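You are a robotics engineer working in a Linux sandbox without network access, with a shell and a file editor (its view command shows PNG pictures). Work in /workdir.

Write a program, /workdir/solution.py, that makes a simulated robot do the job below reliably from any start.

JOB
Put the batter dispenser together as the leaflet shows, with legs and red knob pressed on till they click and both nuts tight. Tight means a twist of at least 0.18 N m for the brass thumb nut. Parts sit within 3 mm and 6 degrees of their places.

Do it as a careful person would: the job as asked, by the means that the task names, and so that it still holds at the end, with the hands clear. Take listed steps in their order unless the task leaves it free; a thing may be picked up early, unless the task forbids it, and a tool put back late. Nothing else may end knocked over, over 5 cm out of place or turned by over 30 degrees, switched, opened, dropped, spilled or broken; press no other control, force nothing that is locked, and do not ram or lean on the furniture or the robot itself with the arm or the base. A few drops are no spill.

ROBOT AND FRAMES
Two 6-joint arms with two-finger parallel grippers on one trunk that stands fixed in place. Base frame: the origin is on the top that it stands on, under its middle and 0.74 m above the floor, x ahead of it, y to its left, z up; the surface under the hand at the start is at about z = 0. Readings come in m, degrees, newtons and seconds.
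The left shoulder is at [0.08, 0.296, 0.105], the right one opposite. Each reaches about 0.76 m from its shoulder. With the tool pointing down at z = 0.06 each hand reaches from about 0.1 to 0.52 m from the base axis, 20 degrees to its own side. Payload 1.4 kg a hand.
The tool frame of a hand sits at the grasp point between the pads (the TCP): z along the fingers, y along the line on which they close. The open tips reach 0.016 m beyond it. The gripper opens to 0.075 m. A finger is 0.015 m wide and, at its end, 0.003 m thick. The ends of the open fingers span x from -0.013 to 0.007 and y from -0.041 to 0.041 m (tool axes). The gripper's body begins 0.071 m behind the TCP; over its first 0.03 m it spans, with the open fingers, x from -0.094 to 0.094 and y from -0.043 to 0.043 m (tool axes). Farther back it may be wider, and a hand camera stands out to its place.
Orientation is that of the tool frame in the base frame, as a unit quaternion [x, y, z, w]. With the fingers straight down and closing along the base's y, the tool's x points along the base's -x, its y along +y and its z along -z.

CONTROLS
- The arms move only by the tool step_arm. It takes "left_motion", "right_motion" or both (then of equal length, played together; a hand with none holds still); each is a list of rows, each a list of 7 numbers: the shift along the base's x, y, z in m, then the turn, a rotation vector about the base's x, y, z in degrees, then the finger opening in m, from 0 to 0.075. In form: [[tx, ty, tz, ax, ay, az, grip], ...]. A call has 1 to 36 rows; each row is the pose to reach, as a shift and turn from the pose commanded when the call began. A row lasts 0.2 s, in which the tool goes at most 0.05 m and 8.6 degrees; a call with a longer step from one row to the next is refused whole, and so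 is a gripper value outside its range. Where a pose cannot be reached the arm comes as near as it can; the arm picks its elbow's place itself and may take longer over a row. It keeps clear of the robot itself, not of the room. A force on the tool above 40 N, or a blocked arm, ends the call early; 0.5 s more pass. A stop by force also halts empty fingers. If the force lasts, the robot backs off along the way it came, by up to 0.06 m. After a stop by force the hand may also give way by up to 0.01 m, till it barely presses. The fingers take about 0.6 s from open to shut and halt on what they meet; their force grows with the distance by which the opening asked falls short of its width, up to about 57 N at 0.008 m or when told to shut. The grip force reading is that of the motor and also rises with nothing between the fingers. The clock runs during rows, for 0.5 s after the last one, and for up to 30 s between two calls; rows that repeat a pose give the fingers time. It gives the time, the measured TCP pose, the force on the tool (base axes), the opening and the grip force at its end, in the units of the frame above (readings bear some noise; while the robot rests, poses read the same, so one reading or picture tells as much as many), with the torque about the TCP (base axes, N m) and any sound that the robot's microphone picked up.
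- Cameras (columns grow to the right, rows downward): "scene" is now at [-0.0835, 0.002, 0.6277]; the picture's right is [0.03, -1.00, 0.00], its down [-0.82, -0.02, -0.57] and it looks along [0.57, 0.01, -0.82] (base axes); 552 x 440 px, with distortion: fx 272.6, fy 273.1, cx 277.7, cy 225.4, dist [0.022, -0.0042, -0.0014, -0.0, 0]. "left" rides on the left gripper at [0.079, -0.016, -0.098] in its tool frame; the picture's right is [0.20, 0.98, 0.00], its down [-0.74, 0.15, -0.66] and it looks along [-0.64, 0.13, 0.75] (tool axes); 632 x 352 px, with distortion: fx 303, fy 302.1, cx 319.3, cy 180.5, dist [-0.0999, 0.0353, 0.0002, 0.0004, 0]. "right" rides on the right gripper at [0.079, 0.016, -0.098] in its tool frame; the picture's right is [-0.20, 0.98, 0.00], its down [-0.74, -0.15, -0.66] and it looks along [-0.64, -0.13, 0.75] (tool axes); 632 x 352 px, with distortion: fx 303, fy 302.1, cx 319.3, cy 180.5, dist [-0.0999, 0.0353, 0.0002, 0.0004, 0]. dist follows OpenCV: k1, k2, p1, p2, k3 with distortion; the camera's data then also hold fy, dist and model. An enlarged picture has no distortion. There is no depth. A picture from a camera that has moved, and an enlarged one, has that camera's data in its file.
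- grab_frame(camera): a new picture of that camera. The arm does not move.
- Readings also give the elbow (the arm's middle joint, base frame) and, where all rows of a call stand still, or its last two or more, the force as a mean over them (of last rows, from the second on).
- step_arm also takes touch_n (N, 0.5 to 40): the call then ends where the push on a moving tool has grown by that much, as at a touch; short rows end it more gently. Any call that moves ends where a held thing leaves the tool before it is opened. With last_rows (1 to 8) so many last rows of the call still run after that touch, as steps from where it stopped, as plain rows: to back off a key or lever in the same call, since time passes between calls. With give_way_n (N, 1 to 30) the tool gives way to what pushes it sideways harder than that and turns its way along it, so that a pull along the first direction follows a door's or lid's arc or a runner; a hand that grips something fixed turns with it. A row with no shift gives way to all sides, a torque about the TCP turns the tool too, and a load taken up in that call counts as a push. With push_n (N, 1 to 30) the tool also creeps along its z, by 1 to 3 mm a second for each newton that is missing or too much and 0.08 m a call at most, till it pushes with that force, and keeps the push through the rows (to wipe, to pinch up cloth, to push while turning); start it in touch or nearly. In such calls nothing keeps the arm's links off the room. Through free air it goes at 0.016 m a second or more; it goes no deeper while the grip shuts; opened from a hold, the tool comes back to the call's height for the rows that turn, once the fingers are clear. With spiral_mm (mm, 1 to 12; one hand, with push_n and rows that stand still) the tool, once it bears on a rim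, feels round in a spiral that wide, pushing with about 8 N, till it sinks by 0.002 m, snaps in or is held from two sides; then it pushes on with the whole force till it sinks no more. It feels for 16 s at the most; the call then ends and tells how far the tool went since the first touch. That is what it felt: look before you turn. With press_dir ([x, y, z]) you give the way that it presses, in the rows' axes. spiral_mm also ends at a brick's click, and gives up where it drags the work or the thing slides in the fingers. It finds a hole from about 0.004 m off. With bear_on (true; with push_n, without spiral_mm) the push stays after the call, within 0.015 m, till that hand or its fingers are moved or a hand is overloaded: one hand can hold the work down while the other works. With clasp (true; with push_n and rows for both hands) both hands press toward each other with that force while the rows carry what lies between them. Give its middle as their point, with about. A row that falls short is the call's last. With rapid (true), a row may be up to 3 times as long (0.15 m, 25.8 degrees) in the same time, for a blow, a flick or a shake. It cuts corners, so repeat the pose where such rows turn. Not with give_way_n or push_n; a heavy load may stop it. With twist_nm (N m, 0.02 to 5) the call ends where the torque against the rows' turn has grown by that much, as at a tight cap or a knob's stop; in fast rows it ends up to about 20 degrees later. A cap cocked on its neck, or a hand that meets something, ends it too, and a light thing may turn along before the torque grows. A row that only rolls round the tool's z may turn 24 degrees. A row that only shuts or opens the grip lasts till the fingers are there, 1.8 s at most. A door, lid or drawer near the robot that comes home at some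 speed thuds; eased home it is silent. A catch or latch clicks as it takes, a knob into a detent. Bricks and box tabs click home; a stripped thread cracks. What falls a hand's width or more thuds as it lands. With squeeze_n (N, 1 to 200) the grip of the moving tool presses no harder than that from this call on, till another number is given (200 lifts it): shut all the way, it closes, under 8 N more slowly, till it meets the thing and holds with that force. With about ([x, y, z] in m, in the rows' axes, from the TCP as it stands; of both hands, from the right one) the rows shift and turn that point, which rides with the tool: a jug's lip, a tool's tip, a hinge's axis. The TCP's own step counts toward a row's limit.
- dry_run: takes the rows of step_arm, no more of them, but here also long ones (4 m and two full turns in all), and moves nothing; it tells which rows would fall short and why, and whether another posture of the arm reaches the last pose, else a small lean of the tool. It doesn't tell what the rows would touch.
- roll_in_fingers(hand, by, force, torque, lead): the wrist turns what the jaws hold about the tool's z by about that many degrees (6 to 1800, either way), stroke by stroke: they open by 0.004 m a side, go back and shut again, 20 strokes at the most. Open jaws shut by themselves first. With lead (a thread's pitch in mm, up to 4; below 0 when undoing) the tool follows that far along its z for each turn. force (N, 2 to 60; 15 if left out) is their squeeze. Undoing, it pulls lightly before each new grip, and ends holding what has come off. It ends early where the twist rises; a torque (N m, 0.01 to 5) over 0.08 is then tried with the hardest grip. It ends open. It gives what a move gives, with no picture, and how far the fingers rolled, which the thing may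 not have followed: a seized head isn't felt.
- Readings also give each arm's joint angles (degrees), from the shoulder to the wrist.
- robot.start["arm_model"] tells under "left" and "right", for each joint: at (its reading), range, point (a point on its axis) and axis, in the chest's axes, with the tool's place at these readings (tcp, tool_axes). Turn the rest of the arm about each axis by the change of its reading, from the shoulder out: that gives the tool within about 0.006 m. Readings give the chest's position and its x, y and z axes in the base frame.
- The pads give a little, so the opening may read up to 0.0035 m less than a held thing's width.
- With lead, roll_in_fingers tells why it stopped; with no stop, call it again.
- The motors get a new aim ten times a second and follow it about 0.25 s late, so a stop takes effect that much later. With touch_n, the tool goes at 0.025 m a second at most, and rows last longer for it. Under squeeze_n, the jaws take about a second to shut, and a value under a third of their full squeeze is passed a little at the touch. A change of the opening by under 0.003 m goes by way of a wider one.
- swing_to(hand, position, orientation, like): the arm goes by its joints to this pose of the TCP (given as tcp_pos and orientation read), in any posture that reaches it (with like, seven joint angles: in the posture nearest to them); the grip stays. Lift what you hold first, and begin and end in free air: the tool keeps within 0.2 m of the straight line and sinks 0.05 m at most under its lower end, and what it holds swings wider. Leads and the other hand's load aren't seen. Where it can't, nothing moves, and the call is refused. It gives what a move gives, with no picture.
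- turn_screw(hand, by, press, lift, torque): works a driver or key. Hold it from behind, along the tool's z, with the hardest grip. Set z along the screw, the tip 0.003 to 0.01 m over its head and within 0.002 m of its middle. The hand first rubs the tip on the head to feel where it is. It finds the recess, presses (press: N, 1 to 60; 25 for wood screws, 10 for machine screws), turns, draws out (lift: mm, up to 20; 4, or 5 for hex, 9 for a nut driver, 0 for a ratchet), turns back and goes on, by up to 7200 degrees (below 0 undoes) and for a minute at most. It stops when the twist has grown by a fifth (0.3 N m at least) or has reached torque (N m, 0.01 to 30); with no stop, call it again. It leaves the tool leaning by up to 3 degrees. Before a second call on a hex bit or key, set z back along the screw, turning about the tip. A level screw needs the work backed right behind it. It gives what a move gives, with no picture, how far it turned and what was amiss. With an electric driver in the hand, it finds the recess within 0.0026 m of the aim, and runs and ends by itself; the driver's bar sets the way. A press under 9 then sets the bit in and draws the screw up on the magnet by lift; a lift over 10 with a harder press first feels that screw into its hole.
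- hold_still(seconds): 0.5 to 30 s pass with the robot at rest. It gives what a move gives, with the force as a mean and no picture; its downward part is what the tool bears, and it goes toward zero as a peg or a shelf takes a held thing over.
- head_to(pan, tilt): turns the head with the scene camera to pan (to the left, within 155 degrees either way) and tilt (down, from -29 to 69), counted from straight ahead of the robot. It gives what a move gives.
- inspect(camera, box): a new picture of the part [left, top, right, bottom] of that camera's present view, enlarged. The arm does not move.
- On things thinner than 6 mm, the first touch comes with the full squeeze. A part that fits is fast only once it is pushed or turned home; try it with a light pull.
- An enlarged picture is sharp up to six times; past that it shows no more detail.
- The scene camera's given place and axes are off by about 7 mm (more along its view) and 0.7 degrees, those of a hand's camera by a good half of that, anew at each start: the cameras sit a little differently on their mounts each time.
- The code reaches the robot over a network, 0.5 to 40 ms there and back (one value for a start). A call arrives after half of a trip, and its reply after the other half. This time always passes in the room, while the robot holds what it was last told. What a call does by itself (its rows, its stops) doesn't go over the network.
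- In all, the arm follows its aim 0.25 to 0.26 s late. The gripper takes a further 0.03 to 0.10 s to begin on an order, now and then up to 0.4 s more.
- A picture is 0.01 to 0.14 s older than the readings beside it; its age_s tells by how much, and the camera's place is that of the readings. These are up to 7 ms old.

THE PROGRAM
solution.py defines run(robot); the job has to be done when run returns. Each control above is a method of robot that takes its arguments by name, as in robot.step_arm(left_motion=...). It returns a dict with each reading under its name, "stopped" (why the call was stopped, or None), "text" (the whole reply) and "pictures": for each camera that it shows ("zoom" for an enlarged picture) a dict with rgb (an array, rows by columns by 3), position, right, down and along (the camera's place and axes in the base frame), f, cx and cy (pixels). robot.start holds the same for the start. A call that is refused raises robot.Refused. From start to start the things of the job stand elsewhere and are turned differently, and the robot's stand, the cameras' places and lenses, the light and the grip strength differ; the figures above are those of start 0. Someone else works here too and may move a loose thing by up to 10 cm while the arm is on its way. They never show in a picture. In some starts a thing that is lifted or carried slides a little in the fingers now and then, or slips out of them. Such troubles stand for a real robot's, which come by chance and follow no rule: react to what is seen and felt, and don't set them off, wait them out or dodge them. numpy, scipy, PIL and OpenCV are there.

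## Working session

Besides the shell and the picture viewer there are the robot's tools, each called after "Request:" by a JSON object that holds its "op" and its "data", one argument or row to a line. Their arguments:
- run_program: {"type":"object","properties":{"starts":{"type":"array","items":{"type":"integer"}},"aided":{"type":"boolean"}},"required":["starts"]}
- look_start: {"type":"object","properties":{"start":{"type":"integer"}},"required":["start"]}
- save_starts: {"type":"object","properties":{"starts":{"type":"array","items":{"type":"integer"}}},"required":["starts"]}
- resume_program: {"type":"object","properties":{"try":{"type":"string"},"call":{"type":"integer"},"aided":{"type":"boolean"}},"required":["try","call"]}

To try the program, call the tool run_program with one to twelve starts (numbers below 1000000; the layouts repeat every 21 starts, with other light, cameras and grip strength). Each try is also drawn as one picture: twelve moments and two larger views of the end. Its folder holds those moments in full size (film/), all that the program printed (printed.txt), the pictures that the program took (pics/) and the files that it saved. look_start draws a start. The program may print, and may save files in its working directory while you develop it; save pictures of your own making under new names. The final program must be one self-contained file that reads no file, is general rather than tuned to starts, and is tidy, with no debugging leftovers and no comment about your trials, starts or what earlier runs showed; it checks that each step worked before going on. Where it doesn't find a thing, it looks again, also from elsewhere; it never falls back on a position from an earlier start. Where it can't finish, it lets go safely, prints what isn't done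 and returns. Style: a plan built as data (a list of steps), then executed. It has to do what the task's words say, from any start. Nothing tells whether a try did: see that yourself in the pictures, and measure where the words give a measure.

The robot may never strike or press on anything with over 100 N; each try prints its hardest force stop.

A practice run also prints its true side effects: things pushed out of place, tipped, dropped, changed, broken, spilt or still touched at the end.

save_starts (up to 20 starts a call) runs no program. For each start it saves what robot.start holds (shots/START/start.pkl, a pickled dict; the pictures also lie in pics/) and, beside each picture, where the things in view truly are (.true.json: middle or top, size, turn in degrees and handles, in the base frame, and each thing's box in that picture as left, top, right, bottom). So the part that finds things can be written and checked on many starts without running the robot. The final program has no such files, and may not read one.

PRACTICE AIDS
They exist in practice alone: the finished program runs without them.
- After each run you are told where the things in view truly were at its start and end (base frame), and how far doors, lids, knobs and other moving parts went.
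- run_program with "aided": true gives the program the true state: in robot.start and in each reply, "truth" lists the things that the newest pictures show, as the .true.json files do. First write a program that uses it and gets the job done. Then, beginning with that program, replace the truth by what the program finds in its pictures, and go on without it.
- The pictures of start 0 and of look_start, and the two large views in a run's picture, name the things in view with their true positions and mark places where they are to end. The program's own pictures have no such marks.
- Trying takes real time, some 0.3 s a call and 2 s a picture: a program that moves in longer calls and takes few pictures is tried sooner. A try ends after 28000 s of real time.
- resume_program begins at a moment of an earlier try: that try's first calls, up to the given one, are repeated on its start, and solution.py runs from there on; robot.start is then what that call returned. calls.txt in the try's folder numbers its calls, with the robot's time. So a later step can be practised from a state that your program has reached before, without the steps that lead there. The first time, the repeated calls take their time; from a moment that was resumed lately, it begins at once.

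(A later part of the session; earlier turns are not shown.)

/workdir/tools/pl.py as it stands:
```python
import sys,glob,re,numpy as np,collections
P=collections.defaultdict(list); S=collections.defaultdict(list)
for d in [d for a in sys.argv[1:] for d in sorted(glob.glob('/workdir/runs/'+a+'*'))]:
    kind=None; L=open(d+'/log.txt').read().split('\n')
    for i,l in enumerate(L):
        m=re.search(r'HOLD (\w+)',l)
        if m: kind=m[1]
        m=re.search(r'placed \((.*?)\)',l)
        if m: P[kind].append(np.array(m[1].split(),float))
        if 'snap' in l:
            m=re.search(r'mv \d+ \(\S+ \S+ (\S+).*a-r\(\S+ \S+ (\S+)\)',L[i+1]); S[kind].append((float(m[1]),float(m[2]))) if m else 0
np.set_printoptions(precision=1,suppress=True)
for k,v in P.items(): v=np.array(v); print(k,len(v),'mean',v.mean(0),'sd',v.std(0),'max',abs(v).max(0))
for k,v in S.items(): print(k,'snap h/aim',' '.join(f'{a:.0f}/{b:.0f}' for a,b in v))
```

Request:
{"op": "run_program", "data": {
  "starts": [105,106,107,108,109,110,111,112,113,114,115,116],
  "aided": false
}}

```text
start 105: the program ran to its end; ended at 1467 s after 881 calls; force stops 0; side effects: none; picture: runs/044_start105/film.png
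truly, at the start (base frame, m): dispenser base middle [0.255, -0.029, 0.012], turned -108.0 degrees; drip cup middle [0.282, 0.394, 0.018], turned 159.0 degrees; carrier ring middle [0.257, 0.241, 0.014], turned -72.0 degrees; batter funnel middle [0.52, -0.265, 0.07], turned -127.0 degrees; valve plunger middle [0.435, 0.16, 0.078], turned -81.0 degrees; guide bar middle [0.354, -0.339, 0.005], turned -79.0 degrees; dispenser leg middle [0.412, 0.302, 0.075], turned -81.0 degrees; dispenser leg middle [0.424, 0.25, 0.075], turned -81.0 degrees; dispenser leg middle [0.427, 0.207, 0.075], turned -81.0 degrees; brass thumb nut middle [0.086, -0.142, 0.007], turned 37.0 degrees; brass thumb nut middle [0.274, -0.259, 0.007], turned 61.0 degrees; red plunger knob middle [0.426, -0.09, 0.013], turned 143.0 degrees; drying block middle [0.423, 0.231, 0.011], turned -81.0 degrees; funnel rest middle [0.547, -0.229, 0.038], turned -117.0 degrees; dispenser leaflet middle [0.614, 0.341, 0.133], turned -93.0 degrees
truly, at the end (base frame, m): dispenser base middle [0.255, -0.029, 0.012], turned -108.0 degrees; drip cup middle [0.245, -0.027, 0.028], turned 80.0 degrees; carrier ring middle [0.254, -0.029, 0.144], turned -107.0 degrees; batter funnel middle [0.233, -0.068, 0.137], turned -108.0 degrees; valve plunger middle [0.247, -0.025, 0.146], turned -98.0 degrees; guide bar middle [0.246, -0.025, 0.187], turned -18.0 degrees; dispenser leg middle [0.312, -0.047, 0.077], turned -77.0 degrees; dispenser leg middle [0.198, -0.077, 0.077], turned -148.0 degrees; dispenser leg middle [0.236, 0.044, 0.077], turned -157.0 degrees; brass thumb nut middle [0.189, -0.007, 0.199], turned 56.0 degrees; brass thumb nut middle [0.305, -0.044, 0.199], turned 10.0 degrees; red plunger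 knob middle [0.247, -0.025, 0.223], turned 145.0 degrees
The dispenser is assembled.

start 106: the program ran to its end; ended at 1515 s after 894 calls; force stops 0; side effects: none; picture: runs/044_start106/film.png
truly, at the start (base frame, m): dispenser base middle [0.432, 0.051, 0.012], turned -91.0 degrees; drip cup middle [0.332, 0.498, 0.018], turned 8.0 degrees; carrier ring middle [0.262, 0.302, 0.014], turned -78.0 degrees; batter funnel middle [0.497, -0.238, 0.07], turned -118.0 degrees; valve plunger middle [0.43, 0.247, 0.078], turned -103.0 degrees; guide bar middle [0.189, 0.08, 0.005], turned 112.0 degrees; dispenser leg middle [0.463, 0.387, 0.075], turned -103.0 degrees; dispenser leg middle [0.452, 0.34, 0.075], turned -103.0 degrees; dispenser leg middle [0.441, 0.293, 0.075], turned -103.0 degrees; brass thumb nut middle [0.233, -0.055, 0.007], turned 86.0 degrees; brass thumb nut middle [0.278, -0.036, 0.007], turned 91.0 degrees; funnel rest middle [0.518, -0.199, 0.038], turned -108.0 degrees; drying block middle [0.447, 0.317, 0.011], turned -103.0 degrees; dispenser leaflet middle [0.616, 0.366, 0.133], turned -91.0 degrees
truly, at the end (base frame, m): dispenser base middle [0.432, 0.051, 0.012], turned -91.0 degrees; drip cup middle [0.422, 0.052, 0.028], turned -63.0 degrees; carrier ring middle [0.431, 0.049, 0.144], turned -91.0 degrees; batter funnel middle [0.421, 0.005, 0.137], turned -91.0 degrees; valve plunger middle [0.422, 0.049, 0.146], turned -103.0 degrees; guide bar middle [0.422, 0.05, 0.187], turned 179.0 degrees; dispenser leg middle [0.391, -0.012, 0.077], turned -92.0 degrees; dispenser leg middle [0.394, 0.115, 0.077], turned -132.0 degrees; brass thumb nut middle [0.483, 0.048, 0.199], turned 111.0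 degrees; brass thumb nut middle [0.361, 0.05, 0.199], turned 97.0 degrees; red plunger knob middle [0.422, 0.049, 0.223], turned 6.0 degrees
The dispenser is assembled.

start 107: the program ran to its end; ended at 1546 s after 909 calls; force stops 0; side effects: none; picture: runs/044_start107/film.png
truly, at the start (base frame, m): dispenser base middle [0.349, 0.239, 0.012], turned 86.0 degrees; drip cup middle [0.174, 0.226, 0.018], turned -167.0 degrees; carrier ring middle [0.148, 0.488, 0.014], turned 59.0 degrees; batter funnel middle [0.37, -0.055, 0.07], turned -100.0 degrees; valve plunger middle [0.352, 0.446, 0.078], turned -114.0 degrees; guide bar middle [0.146, 0.04, 0.005], turned 26.0 degrees; dispenser leg middle [0.411, 0.578, 0.075], turned -114.0 degrees; dispenser leg middle [0.391, 0.534, 0.075], turned -114.0 degrees; dispenser leg middle [0.371, 0.49, 0.075], turned -114.0 degrees; brass thumb nut middle [0.274, -0.21, 0.007], turned 55.0 degrees; brass thumb nut middle [0.219, -0.094, 0.007], turned 177.0 degrees; red plunger knob middle [0.287, 0.104, 0.013], turned 122.0 degrees; drying block middle [0.381, 0.512, 0.011], turned -114.0 degrees; funnel rest middle [0.377, -0.012, 0.038], turned -90.0 degrees; dispenser leaflet middle [0.57, 0.552, 0.133], turned -88.0 degrees
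truly, at the end (base frame, m): dispenser base middle [0.349, 0.239, 0.012], turned 86.0 degrees; drip cup middle [0.36, 0.237, 0.028], turned -91.0 degrees; carrier ring middle [0.35, 0.24, 0.144], turned 86.0 degrees; batter funnel middle [0.362, 0.284, 0.137], turned 86.0 degrees; valve plunger middle [0.359, 0.24, 0.146], turned -129.0 degrees; guide bar middle [0.359, 0.239, 0.187], turned 176.0 degrees; dispenser leg middle [0.383, 0.172, 0.077], turned -34.0 degrees; dispenser leg middle [0.289, 0.243, 0.077], turned -154.0 degrees; brass thumb nut middle [0.298, 0.244, 0.199], turned 98.0 degrees; brass thumb nut middle [0.419, 0.235, 0.199], turned -112.0 degrees; red plunger knob middle [0.359, 0.24, 0.223], turned 97.0 degrees
The dispenser is assembled.

start 108: the program ran to its end; ended at 1618 s after 904 calls; force stops 0; side effects: none; picture: runs/044_start108/film.png
truly, at the start (base frame, m): dispenser base middle [0.417, -0.23, 0.012], turned -166.0 degrees; drip cup middle [0.35, 0.188, 0.018], turned 168.0 degrees; carrier ring middle [0.195, -0.032, 0.014], turned -104.0 degrees; batter funnel middle [0.434, -0.483, 0.07], turned -113.0 degrees; valve plunger middle [0.436, -0.029, 0.078], turned -95.0 degrees; guide bar middle [0.181, -0.27, 0.005], turned 44.0 degrees; dispenser leg middle [0.449, 0.115, 0.075], turned -95.0 degrees; dispenser leg middle [0.445, 0.067, 0.075], turned -95.0 degrees; dispenser leg middle [0.441, 0.019, 0.075], turned -95.0 degrees; brass thumb nut middle [0.155, -0.498, 0.007], turned -57.0 degrees; red plunger knob middle [0.282, -0.652, 0.013], turned -77.0 degrees; funnel rest middle [0.452, -0.442, 0.038], turned -103.0 degrees; drying block middle [0.443, 0.043, 0.011], turned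 -95.0 degrees; dispenser leaflet middle [0.631, 0.136, 0.133], turned -90.0 degrees
truly, at the end (base frame, m): dispenser base middle [0.417, -0.23, 0.012], turned -166.0 degrees; drip cup middle [0.415, -0.22, 0.028], turned 72.0 degrees; carrier ring middle [0.416, -0.229, 0.144], turned -166.0 degrees; batter funnel middle [0.373, -0.231, 0.137], turned -166.0 degrees; valve plunger middle [0.417, -0.22, 0.146], turned -85.0 degrees; guide bar middle [0.417, -0.22, 0.187], turned 104.0 degrees; dispenser leg middle [0.469, -0.176, 0.077], turned -165.0 degrees; dispenser leg middle [0.431, -0.288, 0.077], turned -126.0 degrees; dispenser leg middle [0.346, -0.206, 0.077], turned -86.0 degrees; brass thumb nut middle [0.431, -0.28, 0.199], turned 15.0 degrees; brass thumb nut middle [0.402, -0.161, 0.199], turned -99.0 degrees; red plunger knob middle [0.417, -0.22, 0.223], turned -62.0 degrees
lay the ring on the legs: the ring is not where it was
set nut 2 on its stud: the nut is not where it was
set nut 2 on its stud: right hand out of reach, approached as far as the arm can
set nut 2 on its stud: right hand out of reach, approached as far as the arm can
The dispenser is assembled.

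start 109: the program ran to its end; ended at 1496 s after 891 calls; force stops 0; side effects: none; picture: runs/044_start109/film.png
truly, at the start (base frame, m): dispenser base middle [0.261, 0.156, 0.012], turned 83.0 degrees; drip cup middle [0.395, 0.565, 0.018], turned -6.0 degrees; carrier ring middle [0.259, 0.409, 0.014], turned 125.0 degrees; batter funnel middle [0.511, -0.198, 0.07], turned -95.0 degrees; valve plunger middle [0.449, 0.19, 0.078], turned -93.0 degrees; guide bar middle [0.486, 0.084, 0.005], turned -1.0 degrees; dispenser leg middle [0.457, 0.334, 0.075], turned -93.0 degrees; dispenser leg middle [0.454, 0.286, 0.075], turned -93.0 degrees; dispenser leg middle [0.452, 0.238, 0.075], turned -93.0 degrees; brass thumb nut middle [0.342, -0.361, 0.007], turned 160.0 degrees; brass thumb nut middle [0.363, -0.208, 0.007], turned -167.0 degrees; red plunger knob middle [0.287, -0.206, 0.013], turned -169.0 degrees; funnel rest middle [0.515, -0.154, 0.038], turned -85.0 degrees; drying block middle [0.453, 0.262, 0.011], turned -93.0 degrees; dispenser leaflet middle [0.626, 0.458, 0.133], turned -89.0 degrees
truly, at the end (base frame, m): dispenser base middle [0.185, 0.118, 0.012], turned 83.0 degrees; drip cup middle [0.196, 0.117, 0.028], turned -103.0 degrees; carrier ring middle [0.185, 0.12, 0.144], turned 83.0 degrees; batter funnel middle [0.199, 0.161, 0.137], turned 83.0 degrees; valve plunger middle [0.194, 0.117, 0.146], turned -108.0 degrees; guide bar middle [0.194, 0.116, 0.187], turned -7.0 degrees; dispenser leg middle [0.216, 0.05, 0.077], turned -148.0 degrees; dispenser leg middle [0.232, 0.176, 0.077], turned -118.0 degrees; dispenser leg middle [0.125, 0.126, 0.077], turned -130.0 degrees; brass thumb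 nut middle [0.133, 0.125, 0.199], turned -179.0 degrees; brass thumb nut middle [0.254, 0.109, 0.199], turned -117.0 degrees; red plunger knob middle [0.194, 0.117, 0.223], turned -54.0 degrees
find the base and calibrate the arms: the base is not where it was
The dispenser is assembled.

start 110: the program ran to its end; ended at 1457 s after 862 calls; force stops 0; side effects: none; picture: runs/044_start110/film.png
truly, at the start (base frame, m): dispenser base middle [0.176, 0.089, 0.012], turned 176.0 degrees; drip cup middle [0.301, 0.467, 0.018], turned -141.0 degrees; carrier ring middle [0.228, 0.306, 0.014], turned -48.0 degrees; batter funnel middle [0.545, -0.136, 0.07], turned -98.0 degrees; valve plunger middle [0.442, 0.287, 0.078], turned -96.0 degrees; guide bar middle [0.407, 0.125, 0.005], turned 68.0 degrees; dispenser leg middle [0.457, 0.43, 0.075], turned -96.0 degrees; dispenser leg middle [0.452, 0.382, 0.075], turned -96.0 degrees; dispenser leg middle [0.447, 0.335, 0.075], turned -96.0 degrees; brass thumb nut middle [0.43, -0.233, 0.007], turned -79.0 degrees; brass thumb nut middle [0.266, -0.085, 0.007], turned -109.0 degrees; red plunger knob middle [0.127, -0.147, 0.013], turned -137.0 degrees; funnel rest middle [0.552, -0.092, 0.038], turned -88.0 degrees; drying block middle [0.45, 0.359, 0.011], turned -96.0 degrees; dispenser leaflet middle [0.625, 0.415, 0.133], turned -90.0 degrees
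truly, at the end (base frame, m): dispenser base middle [0.176, 0.089, 0.012], turned 176.0 degrees; drip cup middle [0.177, 0.099, 0.028], turned 126.0 degrees; carrier ring middle [0.176, 0.09, 0.144], turned 176.0 degrees; batter funnel middle [0.134, 0.102, 0.137], turned 177.0 degrees; valve plunger middle [0.179, 0.099, 0.146], turned -115.0 degrees; guide bar middle [0.179, 0.099, 0.187], turned 87.0 degrees; dispenser leg middle [0.172, 0.03, 0.077], turned 176.0 degrees; dispenser leg middle [0.116, 0.134, 0.077], turned -85.0 degrees; brass thumb nut middle [0.175, 0.039, 0.199], turned -36.0 degrees; brass thumb nut middle [0.182, 0.161, 0.199], turned -174.0 degrees; red plunger knob middle [0.179, 0.099, 0.223], turned -60.0 degrees
The dispenser is assembled.

start 111: the program ran to its end; ended at 1493 s after 884 calls; force stops 0; side effects: none; picture: runs/044_start111/film.png
truly, at the start (base frame, m): dispenser base middle [0.4, 0.085, 0.012], turned -97.0 degrees; drip cup middle [0.334, 0.517, 0.018], turned -77.0 degrees; carrier ring middle [0.219, 0.34, 0.014], turned -84.0 degrees; batter funnel middle [0.476, -0.147, 0.07], turned -96.0 degrees; valve plunger middle [0.383, 0.233, 0.078], turned -112.0 degrees; guide bar middle [0.089, -0.152, 0.005], turned -51.0 degrees; dispenser leg middle [0.438, 0.366, 0.075], turned -112.0 degrees; dispenser leg middle [0.419, 0.322, 0.075], turned -112.0 degrees; dispenser leg middle [0.401, 0.277, 0.075], turned -112.0 degrees; brass thumb nut middle [0.178, 0.062, 0.007], turned -26.0 degrees; brass thumb nut middle [0.161, -0.04, 0.007], turned -160.0 degrees; red plunger knob middle [0.286, -0.254, 0.013], turned -52.0 degrees; drying block middle [0.41, 0.3, 0.011], turned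 -112.0 degrees; funnel rest middle [0.481, -0.102, 0.038], turned -86.0 degrees; dispenser leaflet middle [0.6, 0.457, 0.133], turned -87.0 degrees
truly, at the end (base frame, m): dispenser base middle [0.4, 0.085, 0.012], turned -97.0 degrees; drip cup middle [0.389, 0.085, 0.028], turned -154.0 degrees; carrier ring middle [0.399, 0.083, 0.144], turned -97.0 degrees; batter funnel middle [0.385, 0.04, 0.137], turned -95.0 degrees; valve plunger middle [0.389, 0.084, 0.146], turned -107.0 degrees; guide bar middle [0.389, 0.084, 0.187], turned 174.0 degrees; dispenser leg middle [0.46, 0.077, 0.077], turned -127.0 degrees; dispenser leg middle [0.353, 0.026, 0.077], turned -77.0 degrees; dispenser leg middle [0.368, 0.152, 0.077], turned -56.0 degrees; brass thumb nut middle [0.45, 0.078, 0.199], turned -55.0 degrees; brass thumb nut middle [0.329, 0.09, 0.199], turned -138.0 degrees; red plunger knob middle [0.389, 0.084, 0.223], turned -18.0 degrees
lay the ring on the legs: the ring is not where it was
The dispenser is assembled.

start 112: the program ran to its end; ended at 1832 s after 1123 calls; force stops 0; side effects: none; picture: runs/044_start112/film.png
truly, at the start (base frame, m): dispenser base middle [0.523, 0.082, 0.012], turned -90.0 degrees; carrier ring middle [0.207, 0.369, 0.014], turned 93.0 degrees; batter funnel middle [0.398, -0.23, 0.07], turned -91.0 degrees; valve plunger middle [0.373, 0.21, 0.078], turned -92.0 degrees; guide bar middle [0.227, 0.21, 0.005], turned -169.0 degrees; dispenser leg middle [0.379, 0.354, 0.075], turned -92.0 degrees; dispenser leg middle [0.377, 0.306, 0.075], turned -92.0 degrees; dispenser leg middle [0.375, 0.258, 0.075], turned -92.0 degrees; brass thumb nut middle [0.309, -0.059, 0.007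], turned -95.0 degrees; brass thumb nut middle [0.138, 0.105, 0.007], turned -144.0 degrees; red plunger knob middle [0.32, 0.122, 0.013], turned 137.0 degrees; drying block middle [0.376, 0.282, 0.011], turned -92.0 degrees; funnel rest middle [0.399, -0.185, 0.038], turned -81.0 degrees; dispenser leaflet middle [0.548, 0.45, 0.133], turned -85.0 degrees
truly, at the end (base frame, m): dispenser base middle [0.523, 0.082, 0.012], turned -90.0 degrees; drip cup middle [0.514, 0.082, 0.028], turned -72.0 degrees; carrier ring middle [0.523, 0.08, 0.144], turned -90.0 degrees; batter funnel middle [0.514, 0.036, 0.137], turned -90.0 degrees; valve plunger middle [0.514, 0.08, 0.146], turned -149.0 degrees; guide bar middle [0.514, 0.079, 0.187], turned 180.0 degrees; dispenser leg middle [0.583, 0.082, 0.077], turned -88.0 degrees; dispenser leg middle [0.484, 0.019, 0.077], turned -121.0 degrees; dispenser leg middle [0.483, 0.146, 0.077], turned -10.0 degrees; brass thumb nut middle [0.453, 0.081, 0.199], turned -46.0 degrees; brass thumb nut middle [0.575, 0.08, 0.199], turned -24.0 degrees; red plunger knob middle [0.514, 0.08, 0.223], turned 168.0 degrees
set nut 1 on its stud: stopped in row 13 (left hand): the held thing left the tool; the commanded pose is now the measured one
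set nut 2 on its stud: stopped in row 9 (left hand): the held thing left the tool; the commanded pose is now the measured one
set nut 2 on its stud: the nut is not where it was
The dispenser is assembled.

start 113: the program ran to its end; ended at 1428 s after 839 calls; force stops 0; side effects: none; picture: runs/044_start113/film.png
truly, at the start (base frame, m): dispenser base middle [0.331, 0.138, 0.012], turned -100.0 degrees; drip cup middle [0.377, 0.538, 0.018], turned 27.0 degrees; carrier ring middle [0.161, 0.465, 0.014], turned 64.0 degrees; batter funnel middle [0.43, -0.143, 0.07], turned -89.0 degrees; valve plunger middle [0.401, 0.295, 0.078], turned -88.0 degrees; guide bar middle [0.121, -0.086, 0.005], turned 60.0 degrees; dispenser leg middle [0.395, 0.439, 0.075], turned -88.0 degrees; dispenser leg middle [0.397, 0.391, 0.075], turned -88.0 degrees; dispenser leg middle [0.399, 0.343, 0.075], turned -88.0 degrees; brass thumb nut middle [0.322, -0.196, 0.007], turned 115.0 degrees; brass thumb nut middle [0.252, -0.077, 0.007], turned 50.0 degrees; red plunger knob middle [0.107, 0.143, 0.013], turned -6.0 degrees; funnel rest middle [0.429, -0.099, 0.038], turned -79.0 degrees; drying block middle [0.398, 0.367, 0.011], turned -88.0 degrees; dispenser leaflet middle [0.552, 0.44, 0.133], turned -92.0 degrees
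truly, at the end (base frame, m): dispenser base middle [0.331, 0.138, 0.012], turned -100.0 degrees; drip cup middle [0.321, 0.138, 0.028], turned -63.0 degrees; carrier ring middle [0.33, 0.137, 0.144], turned -100.0 degrees; batter funnel middle [0.314, 0.097, 0.137], turned -100.0 degrees; valve plunger middle [0.322, 0.141, 0.146], turned -109.0 degrees; guide bar middle [0.321, 0.14, 0.187], turned 170.0 degrees; dispenser leg middle [0.281, 0.082, 0.077], turned -61.0 degrees; dispenser leg middle [0.303, 0.207, 0.077], turned -30.0 degrees; brass thumb nut middle [0.382, 0.131, 0.199], turned 112.0 degrees; brass thumb nut middle [0.262, 0.151, 0.199], turned -7.0 degrees; red plunger knob middle [0.322, 0.141, 0.223], turned -44.0 degrees
The dispenser is assembled.

start 114: the program ran to its end; ended at 1476 s after 879 calls; force stops 0; side effects: none; picture: runs/044_start114/film.png
truly, at the start (base frame, m): dispenser base middle [0.196, -0.023, 0.012], turned 95.0 degrees; drip cup middle [0.233, 0.399, 0.018], turned 50.0 degrees; carrier ring middle [0.223, 0.232, 0.014], turned 68.0 degrees; batter funnel middle [0.549, -0.277, 0.07], turned -127.0 degrees; valve plunger middle [0.473, 0.153, 0.078], turned -82.0 degrees; guide bar middle [0.33, -0.254, 0.005], turned -74.0 degrees; dispenser leg middle [0.453, 0.296, 0.075], turned -82.0 degrees; dispenser leg middle [0.459, 0.248, 0.075], turned -82.0 degrees; dispenser leg middle [0.466, 0.2, 0.075], turned -82.0 degrees; brass thumb nut middle [0.346, -0.079, 0.007], turned -3.0 degrees; red plunger knob middle [0.326, 0.028, 0.013], turned 38.0 degrees; drying block middle [0.463, 0.224, 0.011], turned -82.0 degrees; funnel rest middle [0.576, -0.242, 0.038], turned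 -117.0 degrees; dispenser leaflet middle [0.623, 0.29, 0.133], turned -88.0 degrees
truly, at the end (base frame, m): dispenser base middle [0.196, -0.023, 0.012], turned 95.0 degrees; drip cup middle [0.206, -0.022, 0.028], turned -65.0 degrees; carrier ring middle [0.197, -0.021, 0.144], turned 96.0 degrees; batter funnel middle [0.202, 0.024, 0.137], turned 95.0 degrees; valve plunger middle [0.206, -0.021, 0.146], turned -94.0 degrees; guide bar middle [0.206, -0.021, 0.187], turned 5.0 degrees; dispenser leg middle [0.242, -0.083, 0.077], turned -155.0 degrees; dispenser leg middle [0.136, -0.029, 0.077], turned -175.0 degrees; dispenser leg middle [0.23, 0.044, 0.077], turned -124.0 degrees; brass thumb nut middle [0.145, -0.026, 0.199], turned -2.0 degrees; brass thumb nut middle [0.266, -0.015, 0.199], turned 15.0 degrees; red plunger knob middle [0.206, -0.021, 0.223], turned 82.0 degrees
The dispenser is assembled.

start 115: the program ran to its end; ended at 1498 s after 905 calls; force stops 0; side effects: none; picture: runs/044_start115/film.png
truly, at the start (base frame, m): dispenser base middle [0.409, 0.003, 0.012], turned -98.0 degrees; drip cup middle [0.306, 0.415, 0.018], turned -106.0 degrees; carrier ring middle [0.187, 0.146, 0.014], turned 159.0 degrees; batter funnel middle [0.428, -0.29, 0.07], turned -117.0 degrees; valve plunger middle [0.426, 0.191, 0.078], turned -89.0 degrees; guide bar middle [0.169, -0.161, 0.005], turned 13.0 degrees; dispenser leg middle [0.423, 0.335, 0.075], turned -89.0 degrees; dispenser leg middle [0.424, 0.287, 0.075], turned -89.0 degrees; dispenser leg middle [0.425, 0.239, 0.075], turned -89.0 degrees; brass thumb nut middle [0.242, -0.361, 0.007], turned -72.0 degrees; brass thumb nut middle [0.354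, -0.131, 0.007], turned -127.0 degrees; red plunger knob middle [0.269, -0.013, 0.013], turned -102.0 degrees; funnel rest middle [0.449, -0.252, 0.038], turned -106.0 degrees; drying block middle [0.425, 0.263, 0.011], turned -89.0 degrees; dispenser leaflet middle [0.577, 0.349, 0.133], turned -88.0 degrees
truly, at the end (base frame, m): dispenser base middle [0.409, 0.004, 0.012], turned -98.0 degrees; drip cup middle [0.398, 0.005, 0.028], turned -164.0 degrees; carrier ring middle [0.408, 0.003, 0.144], turned -99.0 degrees; batter funnel middle [0.392, -0.039, 0.137], turned -98.0 degrees; valve plunger middle [0.399, 0.005, 0.146], turned -88.0 degrees; guide bar middle [0.398, 0.005, 0.187], turned 172.0 degrees; dispenser leg middle [0.468, -0.005, 0.077], turned -98.0 degrees; dispenser leg middle [0.361, -0.053, 0.077], turned -97.0 degrees; dispenser leg middle [0.379, 0.072, 0.077], turned -98.0 degrees; brass thumb nut middle [0.459, -0.003, 0.199], turned 18.0 degrees; brass thumb nut middle [0.338, 0.014, 0.199], turned 161.0 degrees; red plunger knob middle [0.399, 0.005, 0.223], turned -50.0 degrees
The dispenser is assembled.

start 116: the program ran to its end; ended at 1401 s after 830 calls; force stops 0; side effects: none; picture: runs/044_start116/film.png
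truly, at the start (base frame, m): dispenser base middle [0.369, 0.0, 0.012], turned 4.0 degrees; drip cup middle [0.29, 0.368, 0.018], turned 42.0 degrees; carrier ring middle [0.223, 0.183, 0.014], turned 8.0 degrees; batter funnel middle [0.555, -0.276, 0.07], turned -97.0 degrees; valve plunger middle [0.448, 0.19, 0.078], turned -96.0 degrees; guide bar middle [0.431, -0.225, 0.005], turned -98.0 degrees; dispenser leg middle [0.465, 0.333, 0.075], turned -96.0 degrees; dispenser leg middle [0.459, 0.285, 0.075], turned -96.0 degrees; dispenser leg middle [0.454, 0.238, 0.075], turned -96.0 degrees; brass thumb nut middle [0.232, -0.234, 0.007], turned 107.0 degrees; red plunger knob middle [0.317, -0.281, 0.013], turned -118.0 degrees; drying block middle [0.457, 0.262, 0.011], turned -96.0 degrees; funnel rest middle [0.56, -0.232, 0.038], turned -87.0 degrees; dispenser leaflet middle [0.622, 0.338, 0.133], turned -91.0 degrees
truly, at the end (base frame, m): dispenser base middle [0.369, 0.0, 0.012], turned 4.0 degrees; drip cup middle [0.37, -0.01, 0.028], turned -105.0 degrees; carrier ring middle [0.37, 0.0, 0.144], turned 4.0 degrees; batter funnel middle [0.415, -0.006, 0.137], turned 4.0 degrees; valve plunger middle [0.371, -0.009, 0.146], turned -72.0 degrees; guide bar middle [0.371, -0.009, 0.187], turned -86.0 degrees; dispenser leg middle [0.434, -0.035, 0.077], turned -127.0 degrees; dispenser leg middle [0.308, -0.044, 0.077], turned -97.0 degrees; dispenser leg middle [0.365, 0.06, 0.077], turned -126.0 degrees; brass thumb nut middle [0.375, -0.07, 0.199], turned 157.0 degrees; brass thumb nut middle [0.367, 0.052, 0.199], turned -146.0 degrees; red plunger knob middle [0.371, -0.009, 0.223], turned -134.0 degrees
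set the cup into its seat: stopped in row 11 (left hand): the held thing left the tool; the commanded pose is now the measured one
The dispenser is assembled.
```

```bash
cd /workdir && cmp solution.py final_v1.py && echo same && wc -l solution.py && ls runs | tail -15 && python3 tools/pl.py 044 2>&1 | tail -40
```

```text
same
2271 solution.py
041_start49
042_start96
043_start104
044_start105
044_start106
044_start107
044_start108
044_start109
044_start110
044_start111
044_start112
044_start113
044_start114
044_start115
044_start116
Traceback (most recent call last):
  File "/workdir/tools/pl.py", line 4, in <module>
    kind=None; L=open(d+'/log.txt').read().split('\n')
                 ~~~~^^^^^^^^^^^^^^
FileNotFoundError: [Errno 2] No such file or directory: '/workdir/runs/044_start105/log.txt'
```

```bash
cd /workdir && sed -n 1,420p solution.py
```

```text
"""Puts the batter dispenser together as its leaflet shows.

Parts are found with the scene camera and measured by fitting the edges of their shapes to the
pictures. Each arm learns its own pose error from views of the dispenser's base. Every move is
checked against a model of the table, and every step is checked by sight before the next begins.
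Lengths are in metres and angles in degrees; only the shapes are written in millimetres.
"""
import copy
from collections import Counter, namedtuple
from contextlib import contextmanager, suppress
from functools import lru_cache
from itertools import product

import cv2
import numpy as np
from scipy.linalg import block_diag
from scipy.sparse.csgraph import dijkstra
from scipy.spatial import ConvexHull
from scipy.spatial.transform import Rotation

MM = 1e-3
UP = np.array([0.0, 0.0, 1.0])
norm = np.linalg.norm


class Setback(Exception):
    """A step did not work out; it may be tried again."""


TROUBLE = (Setback, ValueError, IndexError)  # a fit that breaks down is a setback as well


# ---------------------------------------------------------------- geometry

def rx(a):
    c, s = np.cos(np.radians(a)), np.sin(np.radians(a))
    return np.array([[1, 0, 0], [0, c, -s], [0, s, c]])


def ry(a):
    c, s = np.cos(np.radians(a)), np.sin(np.radians(a))
    return np.array([[c, 0, s], [0, 1, 0], [-s, 0, c]])


def rz(a):
    c, s = np.cos(np.radians(a)), np.sin(np.radians(a))
    return np.array([[c, -s, 0], [s, c, 0], [0, 0, 1]])


def pose(p=(0, 0, 0), R=np.eye(3)):
    T = np.eye(4)
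    T[:3, :3], T[:3, 3] = R, p
    return T


def inv(T):
    return pose(-T[:3, :3].T @ T[:3, 3], T[:3, :3].T)


def apply(T, points):
    return np.asarray(points) @ T[:3, :3].T + T[:3, 3]


def unit(v):
    v = np.asarray(v, float)
    return v / (norm(v, axis=-1, keepdims=True) + 1e-12)


def wrap(a):
    return (a + 180) % 360 - 180


def heading(v):
    return np.degrees(np.arctan2(v[1], v[0]))


def lean(T):
    return np.degrees(np.arccos(np.clip(T[2, 2], -1, 1)))


def raised(T, height):
    return pose(UP * height) @ T


def twist(x):
    """Pose from a shift and a rotation vector in radians."""
    return pose(x[:3], Rotation.from_rotvec(x[3:]).as_matrix())


def untwist(T):
    return np.r_[T[:3, 3], Rotation.from_matrix(T[:3, :3]).as_rotvec()]


def between(A, B):
    """Shift and turn, along the base's axes, that lead from pose A to pose B."""
    turn = Rotation.from_matrix(B[:3, :3] @ A[:3, :3].T).as_rotvec(degrees=True)
    return np.r_[B[:3, 3] - A[:3, 3], turn]


def shifted(A, d):
    return pose(A[:3, 3] + d[:3], Rotation.from_rotvec(d[3:], degrees=True).as_matrix() @ A[:3, :3])


def line(A, B, step=0.02, turn=6.0):
    d = between(A, B)
    n = int(max(norm(d[:3]) / step, norm(d[3:]) / turn)) + 1
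    return [shifted(A, d * k / n) for k in range(1, n + 1)]


def align(a, b):
    """Smallest rotation that takes direction a to direction b."""
    axis = np.cross(unit(a), unit(b))
    return Rotation.from_rotvec(unit(axis) * np.arctan2(norm(axis), unit(a) @ unit(b))).as_matrix()


def adjoint(T):
    """Carries a small twist from frame T into the frame that T is given in."""
    R = T[:3, :3]
    return np.block([[R, np.cross(T[:3, 3], R.T).T], [np.zeros((3, 3)), R]])


def doubt(mm, degrees, pivot=(0, 0, 0)):
    """Covariance of a pose that may be off by a shift and by a turn about a pivot."""
    A = adjoint(pose(pivot))
    return A @ np.diag(np.r_[np.ones(3) * mm * MM, np.radians(np.ones(3) * degrees)] ** 2) @ A.T


# ---------------------------------------------------------------- kinematics
# Joints: swivel, shoulder, elbow, wrist pitch, wrist yaw, roll; side is 1 for left, -1 for right.

JOINT_LOW = np.array([-135, -70, 29, -88, -88, -118])
JOINT_HIGH = np.array([135, 110, 172, 88, 88, 118])
WRIST_TO_TCP = np.array([0.044, 0, 0.1663])


def shoulder(side):
    return np.array([0.06, 0.3 * side, 0.105])


def chain(side, q):
    """Frames of the upper arm, forearm, wrist and tool."""
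    upper = pose(shoulder(side), rz(q[0])) @ pose([0.02, 0, 0], ry(q[1]))
    fore = upper @ pose([0, 0, 0.264], ry(q[2]))
    wrist = fore @ pose([-0.06, 0, 0.245], ry(q[3]))
    R = rx(q[4]) @ rz(q[5])
    return upper, fore, wrist, wrist @ pose(R @ WRIST_TO_TCP + [0, 0, 0.074], R)


def joints(side, T):
    """Joint angles for a tool pose; NaN where it is out of reach."""
    w = T[:3, 3] - T[:3, :3] @ WRIST_TO_TCP - shoulder(side)
    swivel = heading(w)
    M = rz(-swivel) @ T[:3, :3]
    pitch = np.arctan2(M[0, 2], M[2, 2]) % (2 * np.pi)
    r, z = np.hypot(w[0], w[1]) - 0.02 - 0.074 * np.sin(pitch), w[2] - 0.074 * np.cos(pitch)
    fore = np.hypot(0.06, 0.245)
    c = (r * r + z * z - 0.264 ** 2 - fore ** 2) / (2 * 0.264 * fore)
    if abs(c) > 1.02:
        return np.full(6, np.nan)
    c = np.clip(c, -1, 1)
    bend = np.arccos(c)
    a = np.arctan2(r, z) - np.arctan2(fore * np.sin(bend), 0.264 + fore * c)
    b = bend + np.arctan2(0.06, 0.245)
    rest = [a, b, pitch - a - b, -np.arcsin(np.clip(M[1, 2], -1, 1)), np.arctan2(M[1, 0], M[1, 1])]
    return np.r_[swivel, np.degrees(rest)]


def slack(q):
    """Degrees left to the nearest joint limit; a wrist near the swivel axis counts as one."""
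    if np.isnan(q[0]):
        return -99.0
    a, b, c = np.radians(np.cumsum(q[1:4]))
    out = 0.02 + 0.264 * np.sin(a) + 0.245 * np.sin(b) - 0.06 * np.cos(b) + 0.074 * np.sin(c)
    return min((q - JOINT_LOW).min(), (JOINT_HIGH - q).min(), (out - 0.04) * 250)


def tool_pose(point, azimuth, tilt, pad=(0, 0, 0)):
    """Tool tilted from straight down toward an azimuth, jaws level, with its spot `pad` at `point`."""
    return pose(point, rz(azimuth) @ ry(180 - tilt)) @ pose(-np.asarray(pad, float))


# ---------------------------------------------------------------- solids

Edges = namedtuple("Edges", "point along outward weight dark")


def joined(pieces):
    return Edges(*map(np.concatenate, zip(*pieces)))


class Solid:
    """A body with edges to look for (unless its weight is 0), that hides things and takes up room."""

    def __init__(self, frame, centre, radius, dark=False, weight=1.0, crease=0.6):
        self.frame, self.centre, self.radius = frame, centre, radius
        self.dark, self.weight, self.crease = dark, weight, crease

    def moved(self, T):
        other = copy.copy(self)
        other.frame, other.centre = T @ self.frame, apply(T, self.centre)
        return other

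    def edges(self, eye, step):
        e = joined(self.own_edges(apply(inv(self.frame), eye), step))
        R = self.frame[:3, :3].T
        return apply(self.frame, e.point), e.along @ R, e.outward @ R, e.weight * self.weight, e.dark * self.dark

    def hides(self, points, eye):
        ray = unit(points - eye)
        near = norm(np.cross(self.centre - eye, ray), axis=1) < self.radius
        if near.any():
            back = inv(self.frame)
            near[near] = self.own_hides(apply(back, points[near]), apply(back, eye))
        return near

    def distance(self, points):
        return self.own_distance(apply(inv(self.frame), points))


class Turned(Solid):
    """Solid of revolution; its profile of (r, z) runs out along the bottom, up, and in along the top.
    All edges but its upright sides count `ends` times."""

    def __init__(self, profile, at=(0, 0), ends=1, **looks):
        self.p, self.ends = np.array(profile, float) * MM, ends
        self.d = np.roll(self.p, -1, 0) - self.p
        self.n = unit(np.c_[self.d[:, 1], -self.d[:, 0]])
        middle = (self.p[:, 1].min() + self.p[:, 1].max()) / 2
        frame = pose([at[0] * MM, at[1] * MM, 0])
        super().__init__(frame, frame[:3, 3] + UP * middle, norm(self.p - [0, middle], axis=1).max(), **looks)

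    def own_edges(self, eye, step):
        for i, (r, z) in enumerate(self.p):
            a, b = self.n[i - 1], self.n[i]
            if r > 0:
                t = np.linspace(0, 2 * np.pi, max(16, int(2 * np.pi * r / step)), endpoint=False)
                u = np.c_[np.cos(t), np.sin(t), 0 * t]
                P, before, after = u * r + UP * z, u * a[0] + UP * a[1], u * b[0] + UP * b[1]
                faces = ((eye - P) * before).sum(1) > 0, ((eye - P) * after).sum(1) > 0
                convex, rim = a[0] * b[1] > a[1] * b[0], faces[0] != faces[1]
                crease = (a @ b < 0.8) * self.crease * (1 if convex else 0.5)
                weight = np.where(rim, convex, faces[0] * crease) * min(1, 2 * np.pi * r / step / len(t))
                yield P, np.cross(UP, u), unit(before + after), weight * self.ends, rim
            if b[0] > 0.05 and r + self.d[i, 0] / 2 > 0:
                c = (b[0] * r - b[1] * (eye[2] - z)) / (b[0] * np.hypot(eye[0], eye[1]) + 1e-12)
                n = int(norm(self.d[i]) / step) + 1
                k, one = (np.arange(n)[:, None] + 0.5) / n, np.ones((n, 1))
                for t in np.arctan2(eye[1], eye[0]) + np.array([1, -1]) * np.arccos(c) if abs(c) < 1 else ():
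                    u = np.array([np.cos(t), np.sin(t), 0])
                    d = u * self.d[i, 0] + UP * self.d[i, 1]
                    weight = one[:, 0] * (self.ends if self.d[i, 0] else 1)
                    yield u * r + UP * z + k * d, one * unit(d), one * (u * b[0] + UP * b[1]), weight, one[:, 0]

    def own_hides(self, P, eye):
        d, hit = eye - P, np.zeros(len(P), bool)
        with np.errstate(all="ignore"):
            for (r0, z0), (dr, dz) in zip(self.p, self.d):
                if dz == 0:
                    t = (z0 - P[:, 2]) / d[:, 2]
                    r = norm(P[:, :2] + t[:, None] * d[:, :2], axis=1)
                    hit |= (t > 0) & (t < 1) & (abs(r - r0 - dr / 2) < abs(dr) / 2)
                elif r0 + dr / 2 > 0:
                    m, n = r0 + dr / dz * (P[:, 2] - z0), dr / dz * d[:, 2]
                    a, b = (d[:, :2] ** 2).sum(1) - n * n, (P[:, :2] * d[:, :2]).sum(1) - m * n
                    root = np.sqrt(b * b - a * ((P[:, :2] ** 2).sum(1) - m * m))
                    for t in ((root - b) / a, (-root - b) / a):
                        hit |= (t > 0) & (t < 1) & (abs(P[:, 2] + t * d[:, 2] - z0 - dz / 2) < abs(dz) / 2)
        return hit

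    def own_distance(self, P):
        w = np.c_[np.hypot(P[:, 0], P[:, 1]), P[:, 2]][:, None] - self.p
        t = np.clip((w * self.d).sum(2) / (self.d ** 2).sum(1), 0, 1)
        crossed = ((w[..., 1] < 0) != (w[..., 1] < self.d[:, 1])) & ((w * self.n).sum(2) * self.d[:, 1] < 0)
        return norm(w - t[..., None] * self.d, axis=2).min(1) * np.where(crossed.sum(1) % 2, -1, 1)


class Hull(Solid):
    """Convex solid round the given corners."""

    def __init__(self, corners, **looks):
        V = np.array(corners, float) * MM
        hull = ConvexHull(V)
        N = hull.equations[:, :3]
        self.planes = np.unique(hull.equations.round(6), axis=0)
        self.lines = [(*V[np.delete(hull.simplices[i], k)], N[i], N[j]) for i in range(len(N))
                      for k, j in enumerate(hull.neighbors[i]) if j > i and N[i] @ N[j] < 0.9999]
        super().__init__(pose(), V.mean(0), norm(V - V.mean(0), axis=1).max(), **looks)

    def own_edges(self, eye, step):
        A, B, a, b = map(np.array, zip(*self.lines))
        faces = ((eye - A) * a).sum(1) > 0, ((eye - A) * b).sum(1) > 0
        rim = faces[0] != faces[1]
        weight = np.where(rim, 1, faces[0] * ((a * b).sum(1) < 0.8) * self.crease)
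        n = (norm(B - A, axis=1) / step).astype(int) + 1
        i = np.repeat(np.arange(len(n)), n)
        k = (np.arange(len(i)) - (np.cumsum(n) - n)[i] + 0.5) / n[i]
        yield A[i] + k[:, None] * (B - A)[i], unit(B - A)[i], unit(a + b)[i], weight[i], rim[i]

    def own_hides(self, P, eye):
        d = (eye - P) @ self.planes[:, :3].T
        d[abs(d) < 1e-12] = 1e-12
        t = -(P @ self.planes[:, :3].T + self.planes[:, 3]) / d
        return np.where(d < 0, t, 0).max(1).clip(0) < np.where(d > 0, t, 1).min(1).clip(None, 1)

    def own_distance(self, P):
        return (P @ self.planes[:, :3].T + self.planes[:, 3]).max(1)


class Balls(Solid):
    """A rough body made of balls, given as rows of x, y, z and radius in metres."""

    def __init__(self, rows):
        self.at, self.r = rows[:, :3], rows[:, 3]
        centre = self.at.mean(0)
        super().__init__(pose(), centre, (norm(self.at - centre, axis=1) + self.r).max(), weight=0)

    def own_hides(self, P, eye):
        c = self.at - eye
        t = np.clip(unit(P - eye) @ c.T, 0, norm(P - eye, axis=1)[:, None])
        return ((c * c).sum(1) - 2 * t * (unit(P - eye) @ c.T) + t * t < self.r ** 2).any(1)

    def own_distance(self, P):
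        squares = (P * P).sum(1)[:, None] - 2 * P @ self.at.T + (self.at ** 2).sum(1)
        return (np.sqrt(squares.clip(0)) - self.r).min(1)


def box(xs, ys, zs, **looks):
    return Hull([(x, y, z) for x in xs for y in ys for z in zs], **looks)


def tube(inner, outer, low, high, **more):
    return Turned([(inner, low), (outer, low), (outer, high), (inner, high)], **more)


def bore(radius, z, **more):
    """The mouth of a hole in a level face."""
    return tube(radius, radius + 0.01, z - 0.01, z + 0.01, **more)


def moved(solids, T):
    return [s.moved(T) for s in solids]


# ---------------------------------------------------------------- the parts (millimetres, z up)

SOCKETS = [70 * rz(a)[:2, 0] for a in (90, 205, 335)]
STUDS = [(0, 61), (0, -61)]
BLOCK_HOLES = (-72, -24, 24, 72)
PLATE = [(70.5 * np.sign(rz(q + 45)[0, 0]) + 15.1 * rz(q + a)[0, 0],
          66.5 * np.sign(rz(q + 45)[1, 0]) + 15.1 * rz(q + a)[1, 0] + 10)
         for q in (0, 90, 180, 270) for a in range(0, 91, 15)]

SHAPES = {
    "base": [Hull([(x, y, z) for x, y in PLATE for z in (0.9, 9.7)]),
             tube(28.5, 31.3, 9.7, 14, dark=True, crease=0)]
    + [Turned([(4.1, 9.7), (10, 9.7), (10, 23.2), (9.3, 24), (5, 24), (4.1, 22.3)], at=s) for s in SOCKETS],
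    "cup": [Turned([(0, 0.6), (27, 0.6), (27, 35.4), (23.8, 35.4), (23.8, 3), (0, 3)])],
    "leg": [Turned([(0, 0), (2.3, 0), (3.9, 3.7), (3.9, 12), (5.9, 12), (5.9, 117.6), (3.9, 117.6),
                    (3.9, 126.3), (2.3, 130), (0, 130)], crease=0.2, ends=3)],
    "ring": [tube(53.2, 61.8, 0.6, 11.3, dark=True), box((62, 75.8), (-15.8, 15.8), (0.6, 11.5), dark=True)]
    + [tube(4.6, 10.2, 0.4, 11.7, at=s, dark=True) for s in SOCKETS]
    + [Hull([(x, s * y, z) for x in (62, 75.8)
             for y, z in ((10.2, 11.5), (15.8, 11.5), (15.8, 28), (13, 28), (10.2, 24.5))], dark=True)
       for s in (1, -1)],
    "funnel": [Turned([(7, 3), (10.5, 3), (10.5, 18), (51.6, 60), (51.6, 74), (59.2, 74), (59.2, 76), (51.6, 76),
                       (51.6, 115), (51.1, 115), (51.1, 61.2), (7, 18.5)], crease=0.4),
               box((51.6, 81.5), (-9.1, 9.1), (82, 93.6), weight=0.5),
               Hull([(x, s * y, z) for x in (81.5, 145.5) for s in (1, -1)
                     for y, z in ((7.2, 79.2), (9.3, 81.3), (9.3, 94.2), (7.2, 96.3))], dark=True, crease=0)]
    + [box((-9.8, 9.8), (np.sign(y) * 51.6, np.sign(y) * 71), (110.3, 115)) for _, y in STUDS]
    + [Turned([(0, 115), (2.85, 115), (2.85, 136.1), (1.9, 137), (0, 137)], at=s, weight=1.5) for s in STUDS],
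    "plunger": [Turned([(0, 0), (3, 0), (4.9, 4), (4.9, 18), (9.9, 18), (9.9, 28), (4.95, 33.3), (4.95, 137.6),
                        (3, 137.6), (3, 145.8), (1.3, 148), (0, 148)], crease=0.2, ends=3)],
    "bar": [box((-71, 71), (-9.8, 9.8), (0.1, 10.1), dark=True), bore(5.4, 10.1)]
    + [bore(3.5, 10.1, at=(y, 0)) for _, y in STUDS],
    "nut": [Turned([(3.15, 0.8), (4.2, 0), (9.1, 0), (9.1, 1.9), (12.7, 2.9), (12.7, 12.8), (3.15, 12.8)])],
    "knob": [Turned([(0, 0), (8.6, 0), (12.7, 3), (14.8, 8), (15, 13), (14.8, 18), (12.9, 22), (8.2, 25), (0, 25)],
                    crease=0)],
    "block": [box((-100, 100), (-28, 28), (0, 22))],
    "rest": [Turned([(54, 0), (64, 0), (64, 3), (58, 3), (58, 74), (54, 74)])],
    "leaflet": [Hull([(x, y + d, z) for x in (-210, 210) for y, z in ((-96, 1), (52, 265)) for d in (0, 2)]),
                Hull([(x, y, z) for x in (-200, 200) for y, z in ((-85, 0), (96, 0), (58, 250))], weight=0)],
}
# A part that has slipped out of the fingers may lie in another way, which counts as a kind of its own:
# how the part then lies, and how it is to be laid down so that it falls on by a quarter turn.
Fallen = namedtuple("Fallen", "lies tipped")
FALLEN = {
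    "nut on its head": Fallen(pose(UP * 12.8 * MM, rx(180)), pose(UP * 12.5 * MM, ry(80))),
    "nut on its rim": Fallen(pose([0, 7.5 * MM, 12.7 * MM], rx(90)), pose(UP * 3.3 * MM, rx(-45))),
    "bar on its side": Fallen(pose([0, 5.1 * MM, 9.8 * MM], rx(90)), pose(UP * 3.5 * MM, rx(-45))),
}
SHAPES |= {kind: moved(SHAPES[kind.split()[0]], fallen.lies) for kind, fallen in FALLEN.items()}


def fingers(opening):
    """Both fingers in the tool frame, each a slim tip on a thick root."""
    solids = []
    for side in (1, -1):
        tip, waist, root = ([(x, side * (opening / MM / 2 + y), z) for x, y, z in section] for section in (
            ((6.3, 0, 14.3), (-4.4, 0, 14.2), (6.8, 2.7, 15.2), (-3, 2.7, 14.2)),
            ((6.5, 0, -12.8), (-27.3, 0, -12.8), (6.8, 7.7, -12.8), (-20, 6, -12.8)),
            ((6.9, 0, -58), (-65.6, 0, -58), (6.8, 26.6, -58), (-50, 20, -58))))
        solids += [Hull(tip + waist, dark=True, crease=0), Hull(waist + root, dark=True, crease=0)]
    return solids


PALM = box((-60, 8), (-45, 45), (-110, -63.5), weight=0)


def ball_row(first, last, count):
    return np.linspace(first, last, count) * MM


def placed(T, balls):
    return np.hstack([apply(T, balls[:, :3]), balls[:, 3:]])


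# Balls that fill the robot's links, each in the frame of its link; the finger's y counts from its pad.
FINGER_BALLS = np.vstack([ball_row((5, 1.6, 13.8, 1.8), (3, 3.8, -13, 4), 6),
                          ball_row((-3, 1.6, 13.4, 1.8), (-23, 3.3, -13, 3.5), 7),
```

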